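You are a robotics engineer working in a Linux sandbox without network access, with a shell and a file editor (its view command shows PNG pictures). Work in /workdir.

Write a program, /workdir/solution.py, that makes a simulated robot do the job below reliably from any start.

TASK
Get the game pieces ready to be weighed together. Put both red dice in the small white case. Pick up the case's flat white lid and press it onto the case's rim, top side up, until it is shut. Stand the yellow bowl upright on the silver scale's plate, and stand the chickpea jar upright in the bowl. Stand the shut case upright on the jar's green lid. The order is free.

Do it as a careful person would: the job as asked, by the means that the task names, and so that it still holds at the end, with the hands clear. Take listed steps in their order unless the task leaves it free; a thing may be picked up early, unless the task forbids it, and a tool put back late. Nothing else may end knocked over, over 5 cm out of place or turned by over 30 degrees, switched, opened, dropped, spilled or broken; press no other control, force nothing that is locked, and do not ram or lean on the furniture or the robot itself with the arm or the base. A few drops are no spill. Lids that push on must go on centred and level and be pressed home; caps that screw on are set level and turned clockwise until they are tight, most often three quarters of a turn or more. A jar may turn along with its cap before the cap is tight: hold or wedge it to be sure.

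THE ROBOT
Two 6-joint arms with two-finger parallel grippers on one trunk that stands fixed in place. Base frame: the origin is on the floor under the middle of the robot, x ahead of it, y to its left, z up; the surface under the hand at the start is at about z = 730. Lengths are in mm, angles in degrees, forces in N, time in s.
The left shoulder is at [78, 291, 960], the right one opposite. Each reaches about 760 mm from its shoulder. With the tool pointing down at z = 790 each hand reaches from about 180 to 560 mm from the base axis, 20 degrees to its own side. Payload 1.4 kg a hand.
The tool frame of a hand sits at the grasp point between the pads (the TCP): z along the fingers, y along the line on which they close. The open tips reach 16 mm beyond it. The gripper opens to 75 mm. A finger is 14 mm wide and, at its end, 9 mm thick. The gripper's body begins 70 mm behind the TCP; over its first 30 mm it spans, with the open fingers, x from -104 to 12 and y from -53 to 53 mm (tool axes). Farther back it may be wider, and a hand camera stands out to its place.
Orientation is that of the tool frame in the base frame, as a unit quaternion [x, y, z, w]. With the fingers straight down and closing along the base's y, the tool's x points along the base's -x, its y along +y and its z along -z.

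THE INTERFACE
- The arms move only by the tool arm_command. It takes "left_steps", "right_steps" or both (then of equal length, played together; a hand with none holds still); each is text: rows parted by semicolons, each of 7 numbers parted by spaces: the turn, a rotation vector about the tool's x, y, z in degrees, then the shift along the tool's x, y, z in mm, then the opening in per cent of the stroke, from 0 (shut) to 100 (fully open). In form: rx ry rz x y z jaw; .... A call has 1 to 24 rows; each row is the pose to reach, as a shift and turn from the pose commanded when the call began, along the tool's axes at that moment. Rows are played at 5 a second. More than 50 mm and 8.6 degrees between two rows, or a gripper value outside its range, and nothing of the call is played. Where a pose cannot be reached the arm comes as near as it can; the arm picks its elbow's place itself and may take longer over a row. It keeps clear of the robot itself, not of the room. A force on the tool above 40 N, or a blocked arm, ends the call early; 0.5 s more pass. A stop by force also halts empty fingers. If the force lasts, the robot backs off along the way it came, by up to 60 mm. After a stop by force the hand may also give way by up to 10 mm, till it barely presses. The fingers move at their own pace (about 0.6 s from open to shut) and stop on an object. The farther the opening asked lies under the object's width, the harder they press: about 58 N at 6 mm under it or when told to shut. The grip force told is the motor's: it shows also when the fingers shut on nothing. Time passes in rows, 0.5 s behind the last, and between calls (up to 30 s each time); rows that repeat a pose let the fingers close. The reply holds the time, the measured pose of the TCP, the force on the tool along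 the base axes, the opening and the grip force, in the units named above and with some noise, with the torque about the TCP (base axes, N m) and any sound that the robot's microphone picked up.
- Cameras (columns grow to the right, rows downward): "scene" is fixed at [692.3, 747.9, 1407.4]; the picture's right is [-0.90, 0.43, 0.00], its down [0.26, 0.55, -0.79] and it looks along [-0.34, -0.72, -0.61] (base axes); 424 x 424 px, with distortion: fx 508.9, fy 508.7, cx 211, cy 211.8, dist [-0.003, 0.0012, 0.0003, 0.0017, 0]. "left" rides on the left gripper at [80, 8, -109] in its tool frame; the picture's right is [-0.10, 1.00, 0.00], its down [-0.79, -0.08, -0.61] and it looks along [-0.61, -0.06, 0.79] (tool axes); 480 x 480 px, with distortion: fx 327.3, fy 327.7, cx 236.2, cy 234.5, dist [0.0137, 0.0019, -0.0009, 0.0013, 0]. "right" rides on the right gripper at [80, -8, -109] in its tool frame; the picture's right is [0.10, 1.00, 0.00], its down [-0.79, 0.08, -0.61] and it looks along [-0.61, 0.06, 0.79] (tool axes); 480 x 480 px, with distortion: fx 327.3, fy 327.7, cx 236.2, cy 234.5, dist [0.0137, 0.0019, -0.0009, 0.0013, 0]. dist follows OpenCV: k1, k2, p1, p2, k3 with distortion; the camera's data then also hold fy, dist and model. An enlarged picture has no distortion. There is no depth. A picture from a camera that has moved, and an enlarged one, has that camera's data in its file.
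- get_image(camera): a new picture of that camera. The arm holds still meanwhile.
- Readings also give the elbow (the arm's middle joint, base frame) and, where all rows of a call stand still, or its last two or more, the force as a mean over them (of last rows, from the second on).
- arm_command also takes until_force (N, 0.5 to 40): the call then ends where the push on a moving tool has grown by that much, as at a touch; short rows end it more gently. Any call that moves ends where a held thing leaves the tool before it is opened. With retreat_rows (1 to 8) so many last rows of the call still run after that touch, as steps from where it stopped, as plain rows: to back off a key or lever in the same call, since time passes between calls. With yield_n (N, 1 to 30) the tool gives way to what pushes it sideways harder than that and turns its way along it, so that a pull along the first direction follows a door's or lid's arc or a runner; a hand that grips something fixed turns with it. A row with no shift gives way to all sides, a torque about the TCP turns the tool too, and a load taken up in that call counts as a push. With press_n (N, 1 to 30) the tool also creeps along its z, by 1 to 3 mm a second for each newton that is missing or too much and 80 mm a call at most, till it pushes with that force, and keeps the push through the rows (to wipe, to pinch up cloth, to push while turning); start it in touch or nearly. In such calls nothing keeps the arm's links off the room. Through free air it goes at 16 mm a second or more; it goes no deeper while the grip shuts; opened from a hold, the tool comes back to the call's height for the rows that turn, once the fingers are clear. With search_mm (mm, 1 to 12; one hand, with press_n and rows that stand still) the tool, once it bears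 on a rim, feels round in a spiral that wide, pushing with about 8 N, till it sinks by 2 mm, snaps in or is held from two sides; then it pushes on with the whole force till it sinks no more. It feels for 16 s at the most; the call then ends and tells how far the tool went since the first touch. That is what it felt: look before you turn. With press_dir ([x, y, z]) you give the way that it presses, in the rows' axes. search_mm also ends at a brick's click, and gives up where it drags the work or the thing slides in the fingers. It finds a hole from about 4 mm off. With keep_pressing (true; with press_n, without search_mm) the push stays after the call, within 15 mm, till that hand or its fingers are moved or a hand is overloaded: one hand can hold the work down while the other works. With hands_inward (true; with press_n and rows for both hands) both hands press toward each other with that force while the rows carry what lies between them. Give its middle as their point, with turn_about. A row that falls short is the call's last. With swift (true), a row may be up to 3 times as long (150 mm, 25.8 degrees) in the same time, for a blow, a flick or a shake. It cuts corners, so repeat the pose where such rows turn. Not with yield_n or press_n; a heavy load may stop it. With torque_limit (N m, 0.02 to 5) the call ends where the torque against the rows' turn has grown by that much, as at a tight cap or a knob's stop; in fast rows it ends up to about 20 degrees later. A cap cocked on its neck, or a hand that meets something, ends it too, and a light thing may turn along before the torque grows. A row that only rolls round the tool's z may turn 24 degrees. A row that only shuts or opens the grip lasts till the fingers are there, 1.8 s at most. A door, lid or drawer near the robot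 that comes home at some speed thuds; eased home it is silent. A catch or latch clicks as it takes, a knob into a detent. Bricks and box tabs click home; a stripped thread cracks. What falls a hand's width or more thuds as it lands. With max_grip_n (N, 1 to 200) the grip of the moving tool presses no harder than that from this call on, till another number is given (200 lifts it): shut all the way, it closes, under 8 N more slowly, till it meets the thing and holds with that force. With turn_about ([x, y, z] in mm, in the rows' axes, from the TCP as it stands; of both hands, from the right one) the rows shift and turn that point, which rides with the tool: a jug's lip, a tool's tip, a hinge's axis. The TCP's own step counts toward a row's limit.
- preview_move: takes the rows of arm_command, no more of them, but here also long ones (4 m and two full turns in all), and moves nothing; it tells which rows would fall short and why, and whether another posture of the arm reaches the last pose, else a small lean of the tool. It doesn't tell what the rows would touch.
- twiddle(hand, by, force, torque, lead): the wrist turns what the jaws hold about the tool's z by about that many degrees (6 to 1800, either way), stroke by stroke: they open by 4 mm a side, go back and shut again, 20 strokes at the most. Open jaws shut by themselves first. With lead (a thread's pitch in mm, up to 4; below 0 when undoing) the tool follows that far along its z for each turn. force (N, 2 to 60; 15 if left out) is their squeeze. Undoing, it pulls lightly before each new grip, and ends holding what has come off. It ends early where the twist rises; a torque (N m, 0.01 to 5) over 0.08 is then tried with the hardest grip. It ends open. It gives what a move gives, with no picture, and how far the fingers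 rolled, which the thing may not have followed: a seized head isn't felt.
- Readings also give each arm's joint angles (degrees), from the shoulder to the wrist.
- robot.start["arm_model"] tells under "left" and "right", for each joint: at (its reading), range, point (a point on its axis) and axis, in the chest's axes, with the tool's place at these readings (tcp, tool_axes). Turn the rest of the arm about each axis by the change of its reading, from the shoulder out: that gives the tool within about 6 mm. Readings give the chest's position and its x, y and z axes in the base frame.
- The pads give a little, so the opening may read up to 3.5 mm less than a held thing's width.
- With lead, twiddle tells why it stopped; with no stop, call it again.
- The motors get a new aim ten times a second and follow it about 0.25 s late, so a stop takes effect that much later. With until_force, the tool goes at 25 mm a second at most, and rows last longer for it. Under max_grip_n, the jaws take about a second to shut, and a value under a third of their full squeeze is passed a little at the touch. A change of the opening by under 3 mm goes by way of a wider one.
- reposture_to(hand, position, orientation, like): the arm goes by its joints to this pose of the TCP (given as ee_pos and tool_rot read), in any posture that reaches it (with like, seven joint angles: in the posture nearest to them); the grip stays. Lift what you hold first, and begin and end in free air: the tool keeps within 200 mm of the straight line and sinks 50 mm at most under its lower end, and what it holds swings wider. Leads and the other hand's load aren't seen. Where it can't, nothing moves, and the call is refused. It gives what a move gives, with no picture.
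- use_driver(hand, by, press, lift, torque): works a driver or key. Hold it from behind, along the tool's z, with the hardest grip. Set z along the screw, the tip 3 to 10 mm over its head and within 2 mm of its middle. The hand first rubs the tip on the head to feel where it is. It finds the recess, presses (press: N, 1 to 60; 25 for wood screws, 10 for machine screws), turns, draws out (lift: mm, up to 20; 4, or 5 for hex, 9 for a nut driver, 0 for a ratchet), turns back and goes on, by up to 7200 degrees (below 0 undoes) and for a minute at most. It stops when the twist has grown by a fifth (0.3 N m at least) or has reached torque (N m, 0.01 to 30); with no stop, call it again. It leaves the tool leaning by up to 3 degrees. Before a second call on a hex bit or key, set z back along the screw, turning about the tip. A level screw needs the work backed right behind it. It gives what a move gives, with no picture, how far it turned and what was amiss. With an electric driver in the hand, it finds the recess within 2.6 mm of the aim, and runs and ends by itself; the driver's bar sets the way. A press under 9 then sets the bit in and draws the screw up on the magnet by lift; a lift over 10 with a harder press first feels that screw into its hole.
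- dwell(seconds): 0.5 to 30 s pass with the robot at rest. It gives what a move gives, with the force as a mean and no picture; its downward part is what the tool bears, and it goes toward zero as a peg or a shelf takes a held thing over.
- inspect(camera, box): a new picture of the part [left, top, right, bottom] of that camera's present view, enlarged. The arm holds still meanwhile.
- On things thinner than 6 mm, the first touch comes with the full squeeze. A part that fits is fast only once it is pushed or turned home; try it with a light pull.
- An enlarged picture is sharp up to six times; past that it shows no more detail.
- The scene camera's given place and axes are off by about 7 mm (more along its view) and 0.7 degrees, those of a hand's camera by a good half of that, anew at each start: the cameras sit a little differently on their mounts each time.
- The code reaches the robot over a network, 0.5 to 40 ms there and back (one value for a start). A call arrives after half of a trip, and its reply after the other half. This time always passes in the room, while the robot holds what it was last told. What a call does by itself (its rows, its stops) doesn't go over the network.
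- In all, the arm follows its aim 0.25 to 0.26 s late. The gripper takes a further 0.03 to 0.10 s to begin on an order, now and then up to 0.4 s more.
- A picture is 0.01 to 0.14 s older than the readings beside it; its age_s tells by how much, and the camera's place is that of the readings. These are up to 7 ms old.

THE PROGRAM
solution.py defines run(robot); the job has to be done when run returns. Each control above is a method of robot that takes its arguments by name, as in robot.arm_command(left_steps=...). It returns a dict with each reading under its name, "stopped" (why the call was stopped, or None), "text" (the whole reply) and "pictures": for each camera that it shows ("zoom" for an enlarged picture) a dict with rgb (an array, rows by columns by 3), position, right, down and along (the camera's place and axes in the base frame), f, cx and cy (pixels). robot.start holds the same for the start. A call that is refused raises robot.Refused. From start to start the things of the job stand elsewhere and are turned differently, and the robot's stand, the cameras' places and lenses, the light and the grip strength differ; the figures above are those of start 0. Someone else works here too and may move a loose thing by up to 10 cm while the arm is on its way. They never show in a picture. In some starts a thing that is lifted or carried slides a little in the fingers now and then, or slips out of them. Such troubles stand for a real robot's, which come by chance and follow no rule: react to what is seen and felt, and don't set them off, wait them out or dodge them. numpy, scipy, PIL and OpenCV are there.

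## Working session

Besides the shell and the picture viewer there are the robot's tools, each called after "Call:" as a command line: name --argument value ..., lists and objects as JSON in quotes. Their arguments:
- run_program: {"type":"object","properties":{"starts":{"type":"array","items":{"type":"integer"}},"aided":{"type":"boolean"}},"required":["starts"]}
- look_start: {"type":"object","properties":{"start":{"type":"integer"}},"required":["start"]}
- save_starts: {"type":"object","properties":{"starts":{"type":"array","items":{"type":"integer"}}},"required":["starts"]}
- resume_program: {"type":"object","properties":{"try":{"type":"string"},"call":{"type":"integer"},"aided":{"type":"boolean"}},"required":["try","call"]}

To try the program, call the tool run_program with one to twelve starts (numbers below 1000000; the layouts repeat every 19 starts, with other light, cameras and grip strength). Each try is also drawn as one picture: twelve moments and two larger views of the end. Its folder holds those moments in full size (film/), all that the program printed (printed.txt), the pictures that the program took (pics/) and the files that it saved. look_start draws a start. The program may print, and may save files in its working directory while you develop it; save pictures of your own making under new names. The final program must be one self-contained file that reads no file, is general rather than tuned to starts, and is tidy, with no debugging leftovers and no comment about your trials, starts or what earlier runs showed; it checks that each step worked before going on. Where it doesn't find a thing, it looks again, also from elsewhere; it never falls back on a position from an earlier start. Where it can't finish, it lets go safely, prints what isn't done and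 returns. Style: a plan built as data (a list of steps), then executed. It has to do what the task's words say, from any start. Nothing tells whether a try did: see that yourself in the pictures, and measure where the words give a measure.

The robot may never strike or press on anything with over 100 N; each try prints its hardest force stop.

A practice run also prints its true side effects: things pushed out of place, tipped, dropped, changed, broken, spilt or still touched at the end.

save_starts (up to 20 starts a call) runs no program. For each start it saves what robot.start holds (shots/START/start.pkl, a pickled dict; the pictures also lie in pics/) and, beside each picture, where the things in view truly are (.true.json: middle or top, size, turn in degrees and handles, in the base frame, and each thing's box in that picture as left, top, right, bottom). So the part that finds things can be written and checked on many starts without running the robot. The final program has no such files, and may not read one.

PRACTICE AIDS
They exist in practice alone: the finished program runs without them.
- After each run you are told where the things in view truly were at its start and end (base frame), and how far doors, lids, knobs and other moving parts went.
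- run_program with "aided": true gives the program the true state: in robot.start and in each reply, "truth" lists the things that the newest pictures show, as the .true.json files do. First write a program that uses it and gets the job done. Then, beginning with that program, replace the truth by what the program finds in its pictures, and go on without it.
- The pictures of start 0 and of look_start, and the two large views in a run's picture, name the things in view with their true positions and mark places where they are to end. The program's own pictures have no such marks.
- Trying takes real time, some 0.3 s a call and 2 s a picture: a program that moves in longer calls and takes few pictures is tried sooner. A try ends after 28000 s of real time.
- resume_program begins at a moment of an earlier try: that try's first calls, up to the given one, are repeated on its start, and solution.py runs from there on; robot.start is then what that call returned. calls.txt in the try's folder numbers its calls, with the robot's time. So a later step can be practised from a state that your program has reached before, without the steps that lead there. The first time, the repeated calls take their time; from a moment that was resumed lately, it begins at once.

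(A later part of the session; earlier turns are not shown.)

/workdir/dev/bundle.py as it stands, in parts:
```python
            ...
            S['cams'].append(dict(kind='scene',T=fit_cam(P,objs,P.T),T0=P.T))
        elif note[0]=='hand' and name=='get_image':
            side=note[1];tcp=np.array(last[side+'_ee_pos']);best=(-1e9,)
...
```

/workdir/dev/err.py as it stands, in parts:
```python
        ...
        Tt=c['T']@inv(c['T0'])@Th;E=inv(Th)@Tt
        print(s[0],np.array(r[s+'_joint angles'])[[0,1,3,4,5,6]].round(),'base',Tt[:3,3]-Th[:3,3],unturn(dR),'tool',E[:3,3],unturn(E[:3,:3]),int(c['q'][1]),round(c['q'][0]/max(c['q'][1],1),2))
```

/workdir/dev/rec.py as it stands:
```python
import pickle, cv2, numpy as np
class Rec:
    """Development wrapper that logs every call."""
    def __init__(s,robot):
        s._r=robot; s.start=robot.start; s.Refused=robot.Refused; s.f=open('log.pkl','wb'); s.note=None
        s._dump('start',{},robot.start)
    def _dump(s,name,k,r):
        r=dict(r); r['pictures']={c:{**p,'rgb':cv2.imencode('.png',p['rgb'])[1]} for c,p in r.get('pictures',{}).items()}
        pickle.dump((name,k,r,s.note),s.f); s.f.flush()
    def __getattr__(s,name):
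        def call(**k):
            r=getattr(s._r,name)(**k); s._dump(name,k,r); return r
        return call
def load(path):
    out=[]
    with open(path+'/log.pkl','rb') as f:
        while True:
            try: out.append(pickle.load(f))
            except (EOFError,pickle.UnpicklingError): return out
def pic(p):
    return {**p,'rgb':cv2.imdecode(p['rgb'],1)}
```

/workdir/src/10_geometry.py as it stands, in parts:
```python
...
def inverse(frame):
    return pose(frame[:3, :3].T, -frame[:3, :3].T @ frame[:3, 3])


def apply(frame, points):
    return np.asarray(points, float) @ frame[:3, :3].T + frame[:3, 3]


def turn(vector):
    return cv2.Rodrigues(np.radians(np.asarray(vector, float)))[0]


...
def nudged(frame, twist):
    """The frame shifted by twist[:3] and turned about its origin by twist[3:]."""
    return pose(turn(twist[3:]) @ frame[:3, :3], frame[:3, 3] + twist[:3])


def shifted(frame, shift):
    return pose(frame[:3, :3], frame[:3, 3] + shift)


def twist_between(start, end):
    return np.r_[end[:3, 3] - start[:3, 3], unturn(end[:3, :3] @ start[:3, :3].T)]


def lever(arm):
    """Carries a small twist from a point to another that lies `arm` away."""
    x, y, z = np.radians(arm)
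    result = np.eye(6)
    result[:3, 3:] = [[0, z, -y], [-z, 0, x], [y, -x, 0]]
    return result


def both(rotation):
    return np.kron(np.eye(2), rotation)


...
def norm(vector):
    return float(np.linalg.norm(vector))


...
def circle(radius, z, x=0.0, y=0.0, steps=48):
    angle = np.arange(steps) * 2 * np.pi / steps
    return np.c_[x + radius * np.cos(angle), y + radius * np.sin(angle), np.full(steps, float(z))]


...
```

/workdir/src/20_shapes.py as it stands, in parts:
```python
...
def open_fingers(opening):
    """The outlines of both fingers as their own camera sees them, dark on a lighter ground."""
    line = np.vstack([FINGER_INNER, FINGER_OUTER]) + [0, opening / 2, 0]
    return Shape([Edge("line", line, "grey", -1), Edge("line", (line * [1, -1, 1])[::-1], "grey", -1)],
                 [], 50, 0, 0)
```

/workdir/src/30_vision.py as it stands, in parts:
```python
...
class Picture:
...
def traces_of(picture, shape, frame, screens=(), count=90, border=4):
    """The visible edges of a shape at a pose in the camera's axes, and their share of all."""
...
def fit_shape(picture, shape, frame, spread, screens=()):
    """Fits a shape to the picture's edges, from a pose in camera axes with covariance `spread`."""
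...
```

```bash
cd /workdir; cat > src/40_chain.py <<'E'
# ---------------------------------------------------------------- kinematics

MOVING = [0, 1, 3, 4, 5, 6]


def angle_about(axis, start, end):
    across = (axis[0] * (start[1] * end[2] - start[2] * end[1]) + axis[1] * (start[2] * end[0] - start[0] * end[2])
              + axis[2] * (start[0] * end[1] - start[1] * end[0]))
    return np.degrees(np.arctan2(across, start @ end - (start @ axis) * (end @ axis)))


class Chain:
    """An arm's joints: a turntable, three parallel hinges, a side swing and a roll."""

    def __init__(self, start, side):
        model, chest = start["arm_model"][side], np.array(start["chest position"])
        self.home, self.range = np.array(model["at"])[MOVING], np.array(model["range"])[MOVING]
        self.points, axes = np.array(model["point"])[MOVING] + chest, np.array(model["axis"])[MOVING]
        self.axes = axes / np.linalg.norm(axes, axis=1)[:, None]
        self.tool = pose(Rotation.from_matrix(np.array(model["tool_axes"]).T).as_matrix(), model["tcp"] + chest)
        self.wrist = self.points[5] + self.axes[5] * ((self.points[4] - self.points[5]) @ self.axes[5])

    def forward(self, joints):
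        """The tool's pose, and each joint's axis and a point on it."""
        rotation, shift, axes, points = np.eye(3), np.zeros(3), [], []
        for axis, point, angle in zip(self.axes, self.points, joints - self.home):
            axes.append(rotation @ axis)
            points.append(rotation @ point + shift)
            rotation = rotation @ turn(axis * angle)
            shift = points[-1] - rotation @ point
        return pose(rotation, shift) @ self.tool, np.array(axes), np.array(points)

    def pose(self, joints):
        return self.forward(joints)[0]

    def jacobian(self, joints):
        tool, axes, points = self.forward(joints)
        return np.vstack([np.radians(np.cross(axes, tool[:3, 3] - points)).T, axes.T])

    def solve(self, tool):
        """The joints for a pose of the tool, or None where the arm is too short."""
        axes, points, motion = self.axes, self.points, tool @ inverse(self.tool)
        wrist = apply(motion, self.wrist)
        base = angle_about(axes[0], self.wrist - points[0], wrist - points[0])
        back = turn(-base * axes[0])
        wrist, rotation = points[0] + back @ (wrist - points[0]), back @ motion[:3, :3]
        pointing, ahead = rotation @ axes[5], np.cross(axes[1], axes[4])
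        ahead = ahead * np.sign(ahead @ axes[5])
        sideways = np.clip(pointing @ axes[1], -1, 1)
        swung = ahead * np.sqrt(1 - sideways ** 2) + axes[1] * sideways
        swing, pitch = angle_about(axes[4], axes[5], swung), angle_about(axes[1], ahead, pointing)
        rest = (turn(pitch * axes[1]) @ turn(swing * axes[4])).T @ rotation
        roll = angle_about(axes[5], axes[4], rest @ axes[4])
        reach = wrist - turn(pitch * axes[1]) @ (self.wrist - points[3]) - points[1]
        upper, lower = points[2] - points[1], points[3] - points[2]
        cosine = (reach @ reach - upper @ upper - lower @ lower) / (2 * norm(upper) * norm(lower))
        if abs(cosine) > 1:
            return None
        bent = angle_about(axes[1], upper, lower)
        elbow = np.sign(bent) * np.degrees(np.arccos(cosine)) - bent
        shoulder = angle_about(axes[1], upper + turn(elbow * axes[1]) @ lower, reach)
        joints = self.home + [base, shoulder, elbow, pitch - shoulder - elbow, swing, roll]
        middle = self.range.mean(1)
        return middle + (joints - middle + 180) % 360 - 180

    def room(self, joints):
        """Degrees left to the nearest end of a joint's range."""
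        if joints is None:
            return -np.inf
        return min((joints - self.range[:, 0]).min(), (self.range[:, 1] - joints).min())

    def torques(self, joints, payload):
        """Gravity's torque on each joint in N m, from rough masses."""
        tool, axes, points = self.forward(joints)
        masses = [(2, points[2], 1.3), (3, points[3], 1.0), (5, points[5], 0.5),
                  (6, apply(tool, [-45, 0, -85]), 0.6), (6, tool[:3, 3], payload)]
        result = np.zeros(6)
        for carriers, place, mass in masses:
            arms = place - points[:carriers]
            result[:carriers] += 0.0098 * mass * (arms[:, 0] * axes[:carriers, 1] - arms[:, 1] * axes[:carriers, 0])
        return result


E
cat > src/50_belief.py <<'E'
# ---------------------------------------------------------------- what is known, and how well

SCENE_DOUBT = [5, 5, 8, 0.5, 0.5, 0.5]
MOUNT_DOUBT = [2.5, 2.5, 3.5, 0.3, 0.3, 0.3]
JOINT_DOUBT = [1.5, 1.5, 1.5, 2.5, 2.0, 2.0]
SAG_DOUBT = [0.001, 0.1, 0.15, 0.5, 0.5, 0.5]
PLAY_DOUBT = np.array([0.3, 0.3, 0.3, 0.5, 0.5, 0.5])
STANDING = np.array([1, 1, 0.01, 0.01, 0.01, 1])


class Thing:
    """A thing's pose is in the base frame, or in the tool frame of the hand that holds it."""

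    def __init__(self, name, shape):
        self.name, self.shape, self.frame, self.holder = name, SHAPES[shape], None, None


class Belief:
    """A Kalman filter over the cameras' mounts, the joints' reading errors and the things' poses."""

    def __init__(self, start, things):
        self.things = {name: Thing(name, shape) for name, shape in things.items()}
        self.chains = {side: Chain(start, side) for side in SIDES}
        doubts = {"scene": SCENE_DOUBT, **{name: np.zeros(6) for name in things}}
        for side in SIDES:
            doubts.update({(side, "mount"): MOUNT_DOUBT, (side, "offset"): JOINT_DOUBT,
                           (side, "sag"): SAG_DOUBT, (side, "play"): PLAY_DOUBT})
        self.slots = {key: slice(6 * i, 6 * i + 6) for i, key in enumerate(doubts)}
        self.state = np.zeros(6 * len(doubts))
        self.spread = np.diag(np.concatenate(list(doubts.values())) ** 2.0)
        self.joints, self.places, self.openings = {}, {}, {}
        self.payloads = dict.fromkeys(SIDES, 0.0)
        self.read(start)
        self.scene = Picture("scene", start["pictures"]["scene"]).given
        self.mounts = {side: inverse(self.chains[side].pose(self.joints[side]))
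                       @ Picture(side, start["pictures"][side]).given for side in SIDES}

    def read(self, reply):
        """Takes in a reply's readings; the joints' play is partly forgotten as they move."""
        for side, chain in self.chains.items():
            joints = np.array(reply[side + "_joint angles"])[MOVING]
            place = np.array(reply[side + "_ee_pos"])
            if side in self.joints:
                if norm(place - self.places[side]) < 0.3 and np.abs(joints - self.joints[side]).max() < 0.25:
                    joints, place = self.joints[side], self.places[side]
                moved = np.abs(joints - self.joints[side])
                kept = np.exp(-(moved + 0.3 * moved.max()) / 25)
                slot = self.slots[side, "play"]
                self.state[slot] *= kept
                self.spread[slot] *= kept[:, None]
                self.spread[:, slot] *= kept
                self.spread[slot, slot] += np.diag(PLAY_DOUBT ** 2 * (1 - kept ** 2))
            self.joints[side], self.places[side] = joints, place
            self.openings[side] = reply[side + "_gripper_width"]

    def part(self, key):
        return self.state[self.slots[key]]

    def picker(self, key):
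        result = np.zeros((6, len(self.state)))
        result[:, self.slots[key]] = np.eye(6)
        return result

    def joint_errors(self, side, joints):
        """The matrix that gives the true joint angles less the read ones from the state."""
        load = self.chains[side].torques(joints, self.payloads[side])
        return (self.picker((side, "offset")) + self.picker((side, "play"))
                + load[:, None] * self.picker((side, "sag")))

    def hand(self, side):
        """The true pose of a tool, and its twist per unit of the state; likewise the next two."""
        chain, joints = self.chains[side], self.joints[side]
        errors = self.joint_errors(side, joints)
        true = joints + errors @ self.state
        frame = shifted(chain.pose(true), self.places[side] - chain.pose(joints)[:3, 3])
        return frame, chain.jacobian(true) @ errors

    def riding(self, side, local, key):
        hand, slope = self.hand(side)
        frame = hand @ nudged(local, self.part(key))
        return frame, lever(frame[:3, 3] - hand[:3, 3]) @ slope + both(hand[:3, :3]) @ self.picker(key)

    def camera(self, camera):
        if camera in SIDES:
            return self.riding(camera, self.mounts[camera], (camera, "mount"))
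        frame = self.scene @ nudged(np.eye(4), self.part("scene"))
        return frame, both(self.scene[:3, :3]) @ self.picker("scene")

    def target(self, name):
        if name in SIDES:
            return self.hand(name)
        thing = self.things[name]
        if thing.holder:
            return self.riding(thing.holder, thing.frame, name)
        return nudged(thing.frame, self.part(name)), self.picker(name)

    def pose(self, name):
        return self.target(name)[0]

    def relation(self, origin, target):
        """One located frame in the axes of another, with its twist per unit of the state."""
        (base, base_slope), (frame, slope) = origin, target
        slope = both(base[:3, :3].T) @ (slope - lever(frame[:3, 3] - base[:3, 3]) @ base_slope)
        return inverse(base) @ frame, slope

    def doubt(self, name, other):
        """The standard deviations of one pose against another."""
        slope = self.relation(self.target(other), self.target(name))[1]
        return np.sqrt(np.diag(slope @ self.spread @ slope.T))

    def put(self, name, frame, doubt, holder=None):
        """Starts afresh with a thing at a pose in the base frame."""
        thing, slot = self.things[name], self.slots[name]
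        thing.holder, thing.frame = holder, inverse(self.pose(holder)) @ frame if holder else frame
        self.state[slot] = self.spread[slot] = self.spread[:, slot] = 0
        self.spread[slot, slot] = np.diag(np.square(doubt))

    def loosen(self, name, doubt):
        slot = self.slots[name]
        self.spread[slot, slot] += np.diag(np.square(doubt))

    def correct(self, relation, measured, information):
        """Takes in a measured pose; `relation` gives the expected one for the present state."""
        prior = self.state.copy()
        for _ in range(3):
            expected, slope = relation()
            gain = self.spread @ slope.T @ np.linalg.solve(
                np.eye(6) + information @ slope @ self.spread @ slope.T, information)
            self.state = prior + gain @ (twist_between(expected, measured) + slope @ (self.state - prior))
        self.spread -= gain @ slope @ self.spread
        self.spread = (self.spread + self.spread.T) / 2

    def screens(self, camera, name):
        """Everything that may stand between a camera and the named thing, in camera axes."""
        view, result = inverse(self.camera(camera)[0]), []
        for other, thing in self.things.items():
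            if other != name and thing.frame is not None:
                frame = view @ self.pose(other)
                if frame[2, 3] > -thing.shape.radius and not (other == "bowl" and self.in_bowl(name)):
                    result += [Screen(frame, planes, 1.0 if other == "scale" else -0.7) for planes in thing.shape.hulls]
        for side, chain in self.chains.items():
            hand, own = view @ self.pose(side), side == camera
            held = name in self.things and self.things[name].holder == side
            if name != side:
                result += [Screen(hand @ pose(None, [0, sign * self.openings[side] / 2, 0]), planes,
                                  -1.0 if own or held else -4)
                           for sign, hulls in FINGER_HULLS.items() for planes in hulls]
            result.append(Screen(hand, PALM_HULL, -1 if own else -8))
            if not own:
                result += [Screen(hand, WRIST_HULL, -8), Screen(hand, CAMERA_HULL, -5)]
                _, axes, points = chain.forward(self.joints[side])
                for start, end in (points[1:3], points[2:4]):
                    along = (end - start) / norm(end - start)
                    link = pose(np.column_stack([np.cross(axes[1], along), axes[1], along]), start)
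                    result.append(Screen(view @ link, LINK_HULL, -5))
        return result

    def in_bowl(self, name):
        return name == "jar" and self.things[name].frame is not None and \
            norm((self.pose(name) - self.pose("bowl"))[:2, 3]) < BOWL_RADIUS

    def sight(self, picture, name, least=0.55):
        """Looks for a thing, or a hand's fingers, where it is expected, and learns from the fit.

        True if it is there, False if it is not, None if too little of that place is in view.
        """
        def relation():
            return self.relation(self.camera(picture.camera), self.target(name))

        shape = open_fingers(self.openings[name]) if name in SIDES else self.things[name].shape
        frame, slope = relation()
        if frame[2, 3] < 40:
            return None
        screens = self.screens(picture.camera, name)
        traces, share = traces_of(picture, shape, frame, screens, 30)
        if share < 0.35 or shape.radius * picture.focus[0] / frame[2, 3] < 4:
            return None
        floor = np.r_[np.array([0.15, 0.15, 0.4]) + frame[2, 3] * np.array([3e-4, 3e-4, 4e-3]),
                      np.full(3, 0.25 + 12 / shape.radius)]
        ray = frame[:3, 3] / norm(frame[:3, 3])
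        aim = both(Rotation.align_vectors([ray], [UP])[0].as_matrix())
        floor = aim @ np.diag(floor ** 2) @ aim.T
        spread = slope @ self.spread @ slope.T + floor
        fit = fit_shape(picture, shape, frame, spread, screens)
        self.last = fit
        if fit is None or fit.count < 10 or fit.quality < least:
            return False if share > 0.6 else None
        information = np.linalg.solve(np.eye(6) + fit.information @ floor, fit.information)
        miss = twist_between(frame, fit.frame)
        strain = miss @ np.linalg.solve(np.eye(6) + information @ (spread - floor), information) @ miss
        self.strain = strain
        if strain > 45:
            return False
        self.correct(relation, fit.frame, information)
        return True


E
cat > dev/lib.py <<'E'
import glob,sys,os
sys.path.insert(0,'/workdir/dev')
for f in sorted(glob.glob('/workdir/src/*.py')): exec(compile(open(f).read(),f,'exec'))
from rec import load,pic
import pickle
np.set_printoptions(precision=2,suppress=True,linewidth=170)
NAMES={'small case':'case','small case lid':'lid','bowl':'bowl','chickpea jar lid':'jar','dice':'die','kitchen scale pan':'scale'}
ALL={'bowl':'bowl','jar':'jar','scale':'scale','die 1':'die','die 2':'die','case':'case','lid':'lid'}
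def truth_poses(truth):
    out={}
    for t in truth:
        if t['name'] in NAMES:
            n=NAMES[t['name']];p=np.array(t.get('centre',t.get('top')),float);R=turn([0,0,t['yaw']]);p[2]=730
            if n=='scale':p=p-R@[0,17.5,0]
            if n=='die':n='die 2' if 'die 1' in out else 'die 1'
            out[n]=pose(R,p)
    return out
def decoded(r): return {**r,'pictures':{c:pic(p) for c,p in r['pictures'].items()}}
def overlay(B,P,names=None):
    im=P.rgb[:,:,::-1].copy()
    for n in names or [n for n,t in B.things.items() if t.frame is not None]:
        sh=open_fingers(B.openings[n]) if n in SIDES else B.things[n].shape
        fr=inverse(B.camera(P.camera)[0])@B.pose(n)
        for t in traces_of(P,sh,fr,B.screens(P.camera,n),60)[0]:
            for u in t.pixels: cv2.circle(im,(int(u[0]*16),int(u[1]*16)),10,(255,0,255),-1,cv2.LINE_AA,4)
    return im
def montage(ims,cols=4,size=400,path='/workdir/pics/m.png'):
    ims=[cv2.resize(i,(size,size),interpolation=cv2.INTER_AREA) for i in ims]
    while len(ims)%cols: ims.append(ims[0]*0)
    cv2.imwrite(path,np.vstack([np.hstack(ims[i:i+cols]) for i in range(0,len(ims),cols)]))
E
cat > dev/cal.py <<'E'
from lib import *
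import time
out=[]
for s in sys.argv[1].split(','):
    t0=time.time()
    L=load(f'/workdir/runs/005_start{s}');st=decoded(L[0][2]);T=truth_poses(st['truth']);B=Belief(st,ALL)
    for n,f in T.items():B.put(n,f,STANDING*.4)
    for side in SIDES:
        c=B.chains[side];q=c.home+[10,20,-30,-40,10,50];assert np.abs(c.solve(c.pose(q))-q).max()<.1,(c.solve(c.pose(q)),q)
        print(side,'fingers',B.sight(Picture(side,st['pictures'][side]),side),B.last.quality,B.part((side,'mount')))
    ims=[];cam=None
    for name,k,r,note in L[1:]:
        if 'time' in r:B.read(r)
        if not r['pictures'] or 'camera' not in k:continue
        P=Picture(k['camera'],pic(list(r['pictures'].values())[0]));res=[]
        for n in ALL:
            ok=B.sight(P,n)
            if ok is not None:res.append(f"{n}:{'+' if ok else '-'}{B.last.quality if B.last else 0:.2f}/{B.strain:.0f}")
        if P.camera in SIDES and name=='get_image':
            side=P.camera;E=B.joint_errors(side,B.joints[side]);d=E@B.state;sd=np.sqrt(np.diag(E@B.spread@E.T))
            out.append((s,side,B.joints[side],d,E@B.spread@E.T,B.chains[side].torques(B.joints[side],0)))
            if len(sys.argv)>2:print(side[0],B.joints[side].round(),d,' '.join(res))
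            ims.append(overlay(B,P,list(ALL)+[side]))
        elif len(sys.argv)>2:print(P.camera,' '.join(res))
    for side in SIDES:print(s,side,'off',B.part((side,'offset')),'sag',B.part((side,'sag')),'mount',B.part((side,'mount')))
    print(time.time()-t0)
montage(ims[1::3][:8])
pickle.dump(out,open('/tmp/cal_%s.pkl'%sys.argv[1][0],'wb'))
E
cd dev; python3 cal.py 2 v
```

```text
left fingers True 0.9944444444444445 [-0.79  0.53 -2.6  -0.01  0.24  0.03]
right fingers True 0.8457142857142858 [ 4.12  2.95 -0.52 -0.07  0.49 -0.09]
scene bowl:+0.90/3 jar:+0.94/1 scale:+0.84/18 die 1:-0.55/18 die 2:-0.64/18 case:+0.65/1 lid:-0.48/1
scene case:+0.94/4
scene jar:+0.83/2 lid:+0.88/6
scene bowl:+0.88/3
scene jar:+0.80/2 lid:+0.89/3
scene bowl:+0.83/1 scale:+0.60/6 die 1:+0.62/1 case:+0.80/1
l [ 50.  16.  92.  54.  78. -35.] [-0.78 -0.6   0.97 -0.05 -0.57  0.28] bowl:+0.92/0 scale:+0.70/4 die 1:-0.32/4 case:+0.72/11
left die 1:+0.96/6 case:+0.85/5
l [35. 35. 73. 68. 95. 48.] [-0.27 -0.73  1.06 -0.2  -0.17  0.32] jar:+0.80/2 scale:+0.75/0 die 1:+0.70/1 lid:+0.84/2
left lid:+0.82/2
l [ 33.  46.  54.  60.  76. -34.] [-0.02 -0.8   1.27 -0.03  0.02  0.32] bowl:+0.74/2 scale:+0.72/5 die 1:+0.57/1
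l [ 45.  13.  88.  66.  85. -22.] [-0.47 -0.49  0.93 -0.26 -0.28  0.35] bowl:+0.68/5 scale:+0.82/4 die 1:-0.29/4 die 2:+0.64/5 case:+0.65/6 lid:+0.87/4
l [ 46.  18.  89.  58. 101.  35.] [-0.3  -0.57  0.81  0.14  0.    0.26] jar:+0.86/1 scale:+0.68/5 die 1:-0.28/5 case:+0.56/2 lid:+0.84/1
l [ 28.  55.  30.  75.  73. -40.] [-0.35 -0.8   0.89  0.36 -0.38  0.15] bowl:+0.82/3 scale:+0.71/5 die 1:+0.57/2
l [34.  6. 85. 73. 99. 28.] [-0.26 -0.69  0.66  0.15 -0.17  0.43] jar:+0.81/3 scale:+0.78/4 die 1:+0.59/3 case:+0.60/1 lid:+0.79/2
l [ 41. -14. 130.  33.  73. -27.] [-0.11 -0.16  0.4   0.14  0.28  0.39] bowl:+0.72/2 scale:+0.73/16 case:+0.67/10 lid:+0.79/5
l [ 54.  -1. 128.  26. 110.  34.] [-0.16 -0.21  0.5   0.26  0.27  0.09] bowl:+0.74/1 jar:+0.86/2 scale:+0.60/10 case:+0.67/5 lid:+0.81/1
l [ 30.  44.  69.  34.  71. -27.] [-0.   -0.6   0.65  0.41  0.37  0.18] bowl:+0.61/3 scale:+0.61/3
l [ 50.   4. 101.  52.  89.  -2.] [-0.07 -0.03  0.46  0.11  0.17  0.52] bowl:+0.65/3 scale:+0.68/7 case:+0.66/7 lid:+0.79/4
l [ 30.  27.  92.  54.  82. -51.] [-0.34 -0.51  0.39  0.26 -0.31  0.36] jar:+0.76/1 scale:+0.59/2 die 1:-0.33/2 die 2:-0.39/2 lid:+0.89/5
l [ 27.  15. 108.  23.  77. -19.] [ 0.05 -0.56  0.72  0.1   0.08  0.34] bowl:+0.67/1 jar:+0.89/0 scale:+0.73/19 die 1:-0.27/19 lid:+0.80/1
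l [21. 23. 86. 59. 92. 10.] [-0.02 -0.69  0.55  0.13 -0.19  0.5 ] jar:+0.85/1 scale:+0.68/4 lid:+0.91/2
r [41.  3. 96. 72. 89. -2.] [ 2.73 -3.73 -0.3  -0.9   0.01  3.45] jar:+0.76/8 scale:+0.82/23 die 1:-0.28/23 die 2:-0.19/23 case:+0.73/2 lid:-0.29/2
right case:+0.70/11 lid:+0.87/32
r [56. 23. 74. 74. 97. 39.] [ 2.98 -3.92  1.05 -1.6  -0.51  3.19] jar:+0.84/5 scale:-0.36/5 die 1:-0.14/5 die 2:-0.19/5 case:-0.33/5 lid:-0.44/5
right lid:-0.23/5
r [22. 27. 90. 47. 99. 32.] [ 2.81 -3.99  0.96 -1.68 -0.38  3.23] scale:-0.40/5
r [ 32.  -9. 102.  76.  85. -22.] [ 2.3  -4.64  0.61 -1.86  0.18  3.31] jar:+0.56/8 scale:+0.64/7 die 1:-0.18/7 die 2:-0.33/7 case:+0.57/3 lid:+0.57/8
r [ 43.  45.  56.  69.  87. -15.] [ 1.86 -2.21  0.84 -1.79  0.43  2.87] jar:+0.69/12 lid:+0.56/9
r [ 18.   6. 108.  45.  90.  -2.] [ 1.38 -4.12  1.75 -2.46  0.44  2.29] jar:+0.83/5 scale:-0.54/5 lid:+0.80/26
r [ -9.  16. 109.  40.  89.  -4.] [ 1.77 -3.9   1.65 -2.41  0.29  2.39] bowl:-0.20/26
r [ 28.   0. 114.  52.  72. -52.] [ 2.16 -3.87  0.79 -2.48  1.01  2.89] jar:+0.62/5 scale:-0.52/5 die 2:-0.45/5 case:-0.54/5 lid:+0.73/21
r [ 32.  10. 106.  45.  78. -29.] [ 1.81 -3.87  1.26 -2.39  0.79  2.7 ] jar:+0.58/4 scale:-0.54/4 die 2:-0.24/4 case:-0.44/4 lid:+0.80/6
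r [  2.  24.  65.  76.  70. -53.] [ 1.95 -3.4   1.36 -3.52  1.89  2.05] jar:+0.69/13 scale:-0.52/13 die 1:-0.07/13 lid:+0.75/8
r [ 25.  -1. 103.  67.  78. -49.] [ 1.95 -4.99  1.31 -2.59  1.1   2.13] jar:+0.56/4 scale:-0.46/4 die 1:-0.52/4 die 2:-0.53/4 case:+0.73/8 lid:-0.49/8
r [ 52.  20.  98.  39. 104.  29.] [ 2.37 -3.82  1.89 -1.95  0.02  2.53] jar:+0.70/9 lid:-0.41/9
r [ 22.  41.  59.  65. 106.  48.] [ 2.16 -3.13  1.69 -2.51  0.15  2.61] 
r [ -5. -33. 162.   1.  96.   5.] [ 1.4  -5.53  1.58 -2.26  1.83  2.14] bowl:+0.70/15
2 left off [-0.17 -0.01  0.49  0.17  0.05  0.38] sag [ 0.   -0.06  0.03  0.06  0.    0.  ] mount [-0.22  0.57 -2.5   0.01  0.03  0.04]
2 right off [ 1.95 -5.81  1.05 -2.58  0.58  2.47] sag [0.   0.24 0.09 0.19 0.36 0.  ] mount [ 4.72  2.64 -1.38 -0.25  0.52 -0.01]
20.227201461791992
```

View /workdir/pics/m.png

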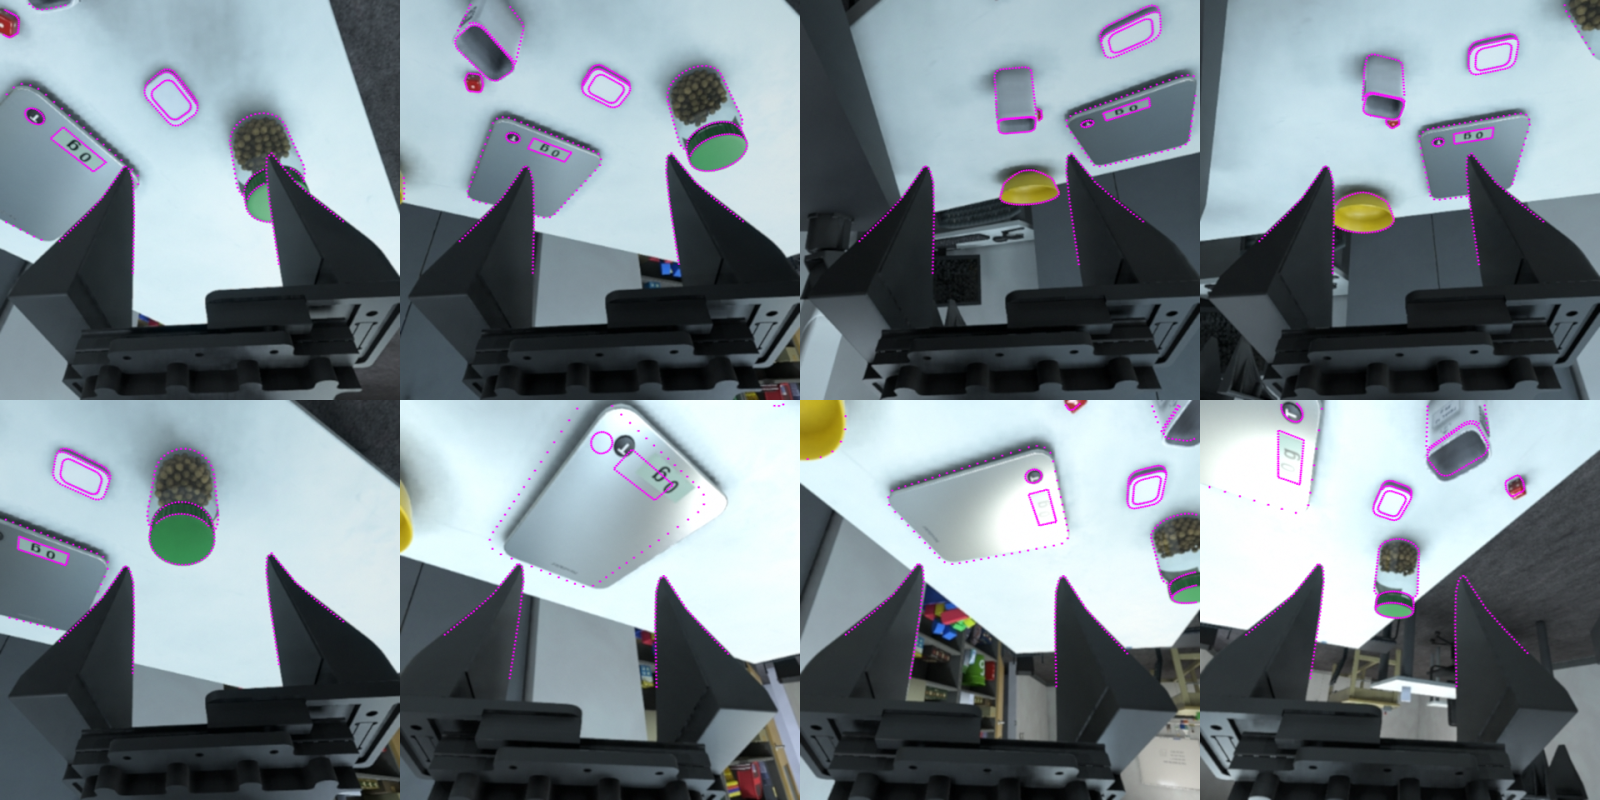

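```bash
cd /workdir/dev; cat > cal2.py <<'E'
from lib import *
import time
out=[]
for s in sys.argv[1].split(','):
    L=load(f'/workdir/runs/005_start{s}');st=decoded(L[0][2]);T=truth_poses(st['truth']);B=Belief(st,ALL)
    for n,f in T.items():B.put(n,f,STANDING*.4)
    for side in SIDES: B.sight(Picture(side,st['pictures'][side]),side)
    for name,k,r,note in L[1:]:
        if 'time' in r:B.read(r)
        if not r['pictures'] or 'camera' not in k or (name=='inspect' and k['camera']!='scene'):continue
        P=Picture(k['camera'],pic(list(r['pictures'].values())[0]));res=[]
        side=P.camera
        if side in SIDES:
            J=B.chains[side].jacobian(B.joints[side]);Ji=np.linalg.inv(J+np.eye(6)*1e-3);sl=B.slots[side,'play']
            B.spread[sl]=0;B.spread[:,sl]=0;B.state[sl]=0;B.spread[sl,sl]=Ji@np.diag([8,8,8,2.5,2.5,2.5])**2@Ji.T
        q=[]
        for n in ['jar','bowl','scale','case','lid','die 1','die 2']:
            if B.sight(P,n,.62):res.append(n);q.append(B.last.quality)
        if side in SIDES:
            H,G=B.hand(side);C=G@B.spread@G.T;R=B.chains[side].pose(B.joints[side]);R[:3,3]=B.places[side]
            out.append(dict(s=s,side=side,q=B.joints[side],read=R,true=H,C=C,res=res,chain=B.chains[side],mount=B.part((side,'mount')).copy()))
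pickle.dump([{**o,'chain':o['chain'].__dict__} for o in out],open('/tmp/cal_%s.pkl'%sys.argv[1][0],'wb'))
E
(python3 cal2.py 0,1,2,3,4 & python3 cal2.py 5,6,7,8,9; wait)
cat > /tmp/t.py <<'E'
import sys;sys.path.insert(0,'/workdir/dev')
from lib import *
np.set_printoptions(precision=1)
D=pickle.load(open('/tmp/cal_0.pkl','rb'))+pickle.load(open('/tmp/cal_5.pkl','rb'))
for o in D:
    if len(o['res'])>=3 and (o['s'],o['side']) in (('2','right'),('1','left'),('5','right')):
        e=twist_between(o['read'],o['true']);print(o['s'],o['side'][0],o['q'].round(),'base',e,'tool',both(o['read'][:3,:3].T)@e,len(o['res']),np.sqrt(np.diag(o['C']))[[0,3]])
for s in '0123456789':
  for side in SIDES:
    E=np.array([both(o['read'][:3,:3].T)@twist_between(o['read'],o['true']) for o in D if o['s']==s and o['side']==side and len(o['res'])>=3])
    if len(E):print(s,side[0],len(E),'tool mean',E.mean(0),'sd',E.std(0))
E
python3 /tmp/t.py
```

```text
1 l [ 45.  47.  52.  61.  76. -36.] base [ 1.5  4.4 -3.5  1.7 -0.6  1.9] tool [ 5.3  2.   1.5 -1.5  1.6 -1.4] 3 [1.7 0.4]
1 l [43.  3. 91. 67. 88. -5.] base [-1.4  2.6 -0.7  1.4 -1.   1.5] tool [ 2.9  0.7 -0.2 -2.   0.4 -0.9] 4 [1.2 0.3]
1 l [58. 49. 57. 53. 97. 18.] base [ 0.9  3.1 -3.1  1.5 -1.3  1.6] tool [ 2.4  3.   2.4 -2.4 -0.1 -0.7] 3 [1.  0.3]
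1 l [42. 38. 71. 64. 98. 47.] base [-0.7  1.9 -0.3  1.8 -1.2  1. ] tool [ 0.5  1.9  0.2 -1.8 -1.4 -0.7] 3 [0.9 0.5]
1 l [26. 47. 44. 68. 90. -1.] base [-1.7  2.1  0.7  1.3 -0.4  1.7] tool [ 2.1  1.1 -1.6 -1.8  0.2 -1.1] 4 [1.6 0.3]
1 l [ 58.  16. 119.  -4.  93.   3.] base [ 1.   4.8 -4.9  1.1 -0.6  2.1] tool [ 5.9  3.6  0.8 -2.3  0.5 -0.6] 4 [1.2 0.3]
1 l [ 29.  16.  93.  60.  84. -26.] base [-1.9  2.1  3.   1.7 -0.3  1.6] tool [ 2.1 -0.4 -3.5 -1.5  1.2 -1.3] 3 [1.3 0.3]
1 l [ 20.  44.  36.  78.  82. -20.] base [-0.5  3.1  1.4  1.2  0.1  1.4] tool [ 1.7  2.  -2.2 -1.3  0.9 -1. ] 4 [1.8 0.3]
1 l [ 32. -50. 157.  23. 112.  17.] base [-0.7  2.  -0.8  0.1 -0.5  1.5] tool [ 1.2  2.  -0.2 -1.3 -0.5 -0.7] 3 [1.4 0.3]
2 r [56. 23. 74. 74. 97. 39.] base [-17.   22.2  12.5   4.6  -2.4  -0.8] tool [  7.3  26.3 -14.   -3.5  -3.7   1.5] 4 [1.4 0.4]
2 r [ 18.   6. 108.  45.  90.  -2.] base [-7.2  4.6 12.9  2.8 -6.  -1. ] tool [  0.2   6.7 -14.   -0.2  -6.6   1.2] 3 [1.8 0.3]
2 r [  2.  24.  65.  76.  70. -53.] base [ 7.1 -2.7 19.9 -0.2 -3.7 -0.7] tool [ -9.6  -7.4 -17.5   3.2  -1.9  -0.6] 3 [2.8 0.4]
2 r [ 52.  20.  98.  39. 104.  29.] base [-11.8  16.1  16.8   4.5  -1.7   0.3] tool [ -2.5  19.2 -17.5  -3.4  -3.2   1.4] 3 [1.4 0.4]
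5 r [ -2.  20.  75.  70.  77. -41.] base [-2.7 -0.3  2.6 -0.9 -2.2  2.4] tool [ 1.2  1.6 -3.2  1.2 -1.1 -2.9] 4 [1.4 0.3]
5 r [ 10.  32.  76.  64.  81. -48.] base [-0.2 -3.1  7.4  0.  -0.8  2.3] tool [ 1.1 -1.4 -7.8  0.2 -0.4 -2.4] 3 [1.2 0.4]
5 r [43. 28. 83. 55. 92.  7.] base [-1.8  1.3  2.3  0.4 -1.3  2.5] tool [ 0.1  2.1 -2.4 -0.2 -1.3 -2.5] 3 [0.9 0.3]
5 r [ 24.  22.  95.  51. 104.  43.] base [-2.6  2.1  2.9 -0.5 -0.7  2.3] tool [ 2.   1.  -3.8 -0.6 -0.9 -2.2] 4 [1.  0.3]
5 r [  9.  20. 100.  46.  80. -34.] base [-2.   0.7  7.2 -0.5 -1.2  2.4] tool [-1.2  1.9 -7.2  0.5 -0.5 -2.7] 3 [1.4 0.3]
5 r [ 18.  46.  50.  62.  77. -30.] base [-0.1 -0.8  5.5 -0.3 -1.4  2.4] tool [-1.7 -0.4 -5.3  0.1 -0.6 -2.7] 3 [1.4 0.3]
0 l 5 tool mean [ 1.6 -1.4 -3.6  0.3 -0.6 -2.6] sd [0.6 1.5 0.3 0.2 0.3 0.2]
0 r 8 tool mean [ 4.  -6.3  0.7  0.4  1.3 -2.9] sd [1.1 1.4 1.6 0.5 0.2 0.1]
1 l 9 tool mean [ 2.7  1.8 -0.3 -1.8  0.3 -0.9] sd [1.7 1.1 1.8 0.4 0.9 0.3]
1 r 8 tool mean [-3.3 -0.6 -7.3  1.6  0.7 -3.3] sd [3.1 1.7 4.1 0.5 1.3 0.3]
2 l 10 tool mean [ 2.7 -0.1 -1.1 -0.1  0.1 -0.6] sd [0.5 2.  1.8 0.4 0.3 0.3]
2 r 4 tool mean [ -1.2  11.2 -15.7  -0.9  -3.8   0.9] sd [ 6.  12.8  1.8  2.8  1.7  0.9]
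3 l 4 tool mean [ 2.5  4.1  0.6 -1.4  2.1  0. ] sd [2.4 2.3 1.9 1.5 0.7 0.6]
3 r 6 tool mean [-0.3  6.1 -6.7 -0.1 -2.4  1.7] sd [2.9 1.5 3.5 1.  0.5 0.6]
4 l 9 tool mean [ 2.6  8.   3.2 -0.6  1.4  2.7] sd [3.3 4.  0.7 1.6 0.6 0.6]
4 r 12 tool mean [ 0.1 -5.  -2.1  0.9  0.6 -4.6] sd [1.  1.8 3.2 0.8 0.6 0.3]
5 l 10 tool mean [ 5.9  4.6 -0.2  2.6  0.8 -0.2] sd [2.7 2.3 2.3 0.6 1.4 0.5]
5 r 6 tool mean [ 0.3  0.8 -4.9  0.2 -0.8 -2.6] sd [1.3 1.3 2.  0.6 0.3 0.2]
6 l 9 tool mean [3.9 6.  2.6 0.5 2.8 2.4] sd [2.8 2.9 2.1 1.3 0.5 0.6]
6 r 8 tool mean [-3.1 10.3 -5.4  0.3 -3.6 -0. ] sd [4.8 4.1 3.4 1.5 0.8 0.7]
7 l 9 tool mean [ 0.2 -5.9 -4.1  0.8 -2.2  1.7] sd [3.1 2.6 1.7 1.3 0.7 0.7]
7 r 10 tool mean [ 3.  -1.1 -2.2 -0.6 -0.2 -0. ] sd [3.2 2.  1.9 0.3 1.  0.2]
8 l 10 tool mean [ 8.4  8.9  1.7 -2.   2.1 -1.4] sd [3.1 3.6 1.5 0.5 0.6 0.4]
8 r 7 tool mean [ 1.5  2.5 -0.8  0.3  1.9  0.4] sd [1.3 2.1 1.4 1.2 0.3 0.4]
9 l 6 tool mean [5.7 2.2 3.  1.2 0.8 1.2] sd [1.5 2.7 2.1 0.2 0.7 0.4]
9 r 7 tool mean [-0.2  2.4 -3.2  0.2  0.7 -0.4] sd [2.2 1.4 2.  0.5 0.4 0.3]
```

```bash
cd /workdir/dev; cat > /tmp/t.py <<'E'
import sys;sys.path.insert(0,'/workdir/dev')
from lib import *
np.set_printoptions(precision=2)
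D=pickle.load(open('/tmp/cal_0.pkl','rb'))+pickle.load(open('/tmp/cal_5.pkl','rb'))
def feats(o,model):
    c=Chain.__new__(Chain);c.__dict__=o['chain'];J=c.jacobian(o['q']);tau=c.torques(o['q'],0);F=[J];P=[np.full(6,3.)]
    if 'm' in model:F.append(both(o['read'][:3,:3]));P.append([1,1,1,.3,.3,.3])
    if 's' in model:F.append(J*tau);P.append([.01,.3,.3,1,1,1])
    if 'g' in model:F.append(J*(o['q']-[30,20,85,55,90,0])/50);P.append(np.full(6,1.))
    if 'b' in model:F.append(J*np.sign(tau)*(np.abs(tau)>.02));P.append(np.full(6,.5))
    if 'B' in model:F.append(lever(o['read'][:3,3]-c.points[0]));P.append([2,2,2,.7,.7,.01])
    if 'A' in model:
        _,ax,pt=c.forward(o['q'])
        for j in range(1,6):
            a=ax[j];b=ax[j-1] if abs(a@ax[j-1])<.5 else (pt[j]-pt[j-1])/norm(pt[j]-pt[j-1]);b=b-a*(a@b);b/=norm(b)
            F.append(lever(o['read'][:3,3]-pt[j])@both(np.column_stack([a,b,np.cross(a,b)])));P.append([1,1,1,.01,.5,.5])
    return np.hstack(F),np.concatenate(P)
for model in ['','m','ms','mg','mb','mB','mA','msg','msB','msBA','msgBA']:
    tot=[];ev=0;loo=[]
    for s in '0123456789':
      for side in SIDES:
        O=[o for o in D if o['s']==s and o['side']==side and len(o['res'])>=3]
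        if len(O)<4:continue
        A=[];b=[];raw=[]
        for o in O:
            F,P=feats(o,model);W=np.linalg.inv(np.linalg.cholesky(o['C']*.7+np.diag([.4,.4,.4,.1,.1,.1])**2))
            e=twist_between(o['read'],o['true']);A.append(W@F*P);b.append(W@e);raw.append((F*P,e))
        AA=np.vstack(A);bb=np.concatenate(b);H=AA.T@AA+np.eye(len(P));x=np.linalg.solve(H,AA.T@bb)
        ev+=((bb-AA@x)**2).sum()+x@x+np.linalg.slogdet(H)[1];tot+=list(bb-AA@x)
        for i in range(len(O)):
            xi=np.linalg.solve(H-A[i].T@A[i],AA.T@bb-A[i].T@b[i]);loo.append(raw[i][1]-raw[i][0]@xi)
        if model=='msB':print(s,side[0],len(O),(x*P)[:6],'sag',(x*P)[13:17],'base',(x*P)[18:],np.std(bb-AA@x).round(2))
    print(model.ljust(6),round(ev),np.std(tot).round(2),'loo',np.sqrt(np.mean(np.square(loo),0)))
E
python3 /tmp/t.py
```

```text
       4714 2.01 loo [2.82 3.04 3.24 0.47 0.54 0.31]
m      3753 1.6 loo [2.33 2.56 3.08 0.49 0.52 0.29]
ms     3213 1.38 loo [2.15 2.54 2.61 0.48 0.55 0.28]
mg     2974 1.25 loo [2.34 2.01 2.68 0.46 0.61 0.34]
mb     3645 1.57 loo [2.35 2.45 3.12 0.53 0.51 0.3 ]
mB     2592 1.07 loo [2.08 1.92 2.35 0.35 0.47 0.26]
mA     3168 1.26 loo [2.3  3.2  2.59 0.45 0.46 0.31]
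msg    2995 1.22 loo [2.37 2.01 2.69 0.46 0.61 0.34]
0 l 5 [-0.27 -1.57  0.45 -0.61 -0.71  2.32] sag [ 0.1   0.11  0.29 -0.12] base [-0.16 -0.35  0.25  0.18 -0.46  0.  ] 0.65
0 r 8 [-0.32  0.8   0.41  0.95 -0.46 -2.9 ] sag [ 0.02 -0.06  0.49 -0.01] base [ 2.64 -0.66  0.11  0.04 -1.1  -0.  ] 0.56
1 l 9 [-0.02  0.47  0.96  0.01  1.23  1.21] sag [ 0.03 -0.07  0.28  0.94] base [ 1.11 -2.11  0.65  0.03 -1.23  0.  ] 0.59
1 r 8 [ 0.4   0.25 -0.2  -0.34  1.39 -2.54] sag [-0.01  0.13 -0.33  1.29] base [-0.84  3.12  2.8  -0.37 -1.22  0.  ] 1.34
2 l 10 [-0.39 -0.48  1.13  0.   -0.7   0.51] sag [0.04 0.01 0.3  0.12] base [ 2.19 -2.47  0.75  0.24 -1.07  0.  ] 0.75
2 r 4 [ 0.73 -0.67 -0.88 -4.77 -0.85  1.67] sag [-0.05  0.13  1.59  3.53] base [-12.2   -4.49   2.23  -0.51  -0.87   0.  ] 1.94
3 l 4 [ 0.2   1.77 -0.71  2.21  1.65 -0.17] sag [-0.07  0.03  0.14 -0.69] base [ 5.89 -0.87 -0.34  0.12 -0.75 -0.  ] 0.68
3 r 6 [ 0.3  -2.91  2.51 -2.09 -0.16  2.08] sag [ 0.15 -0.27  0.57  0.69] base [-6.73 -1.38 -1.4  -0.34 -0.39  0.  ] 0.94
4 l 9 [-0.1   1.12 -0.09  1.83  0.58 -2.76] sag [-0.   -0.03  1.22 -1.31] base [ 6.66 -0.91 -0.28 -0.57 -0.36  0.  ] 1.02
4 r 12 [-0.15  1.31 -0.47  0.52  0.6  -4.43] sag [-0.01 -0.01  0.5  -0.42] base [ 2.5   2.74  3.47  0.14 -0.7   0.  ] 1.21
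5 l 10 [-1.35  1.52 -0.57  1.28 -3.82 -0.86] sag [-0.03 -0.03  0.29 -0.07] base [ 1.37  4.01  1.27  0.38 -0.7   0.  ] 0.75
5 r 6 [-0.05 -0.85 -0.32 -0.12 -0.26 -2.42] sag [ 0.01  0.05 -0.29  0.61] base [-2.04  0.88  0.56 -0.35  0.11 -0.  ] 0.98
6 l 9 [-0.53  0.9  -1.39  2.69 -0.56 -2.84] sag [ 0.    0.27  0.07 -0.37] base [ 8.78 -2.11 -0.01  0.34 -0.84  0.  ] 0.81
6 r 8 [ 1.23 -1.81 -0.06 -3.27  0.24  1.33] sag [0.13 0.05 0.98 1.37] base [-7.28 -2.96 -1.07 -0.43 -0.83  0.  ] 1.11
7 l 9 [ 0.08 -0.97  0.16 -2.21 -0.92 -1.42] sag [0.07 0.06 0.11 0.35] base [-6.89  0.86 -0.22  0.18 -0.7  -0.  ] 0.83
7 r 10 [-0.24 -0.48 -0.12 -0.34 -1.42 -0.15] sag [0.07 0.22 0.33 1.03] base [ 3.41 -3.16  1.61  0.11 -0.75 -0.  ] 1.25
8 l 10 [ 0.22  0.78 -2.15  2.44  1.55  2.13] sag [-0.04  0.24  0.56 -0.66] base [ 4.76  1.69 -1.6   0.67 -0.6  -0.  ] 1.15
8 r 7 [ 0.67  1.27 -0.89  1.69  1.17  0.77] sag [0.01 0.09 0.34 0.77] base [ 4.    0.4   0.22  0.05 -1.2   0.  ] 0.81
9 l 6 [-0.99 -1.13  0.52 -0.23 -2.92 -1.53] sag [0.06 0.12 0.28 0.07] base [ 0.6  -0.67 -0.51  0.81 -0.65  0.  ] 1.21
9 r 7 [-0.12  0.47 -1.02  0.71  0.07 -0.56] sag [0.01 0.14 0.85 0.22] base [ 1.24  3.73  1.36 -0.52 -0.56 -0.  ] 1.07
msB    2568 1.01 loo [2.04 1.96 2.2  0.34 0.5  0.26]
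msBA   2601 0.92 loo [2.12 2.42 2.18 0.34 0.47 0.28]
msgBA  2631 0.87 loo [2.25 1.83 2.28 0.35 0.55 0.33]
```

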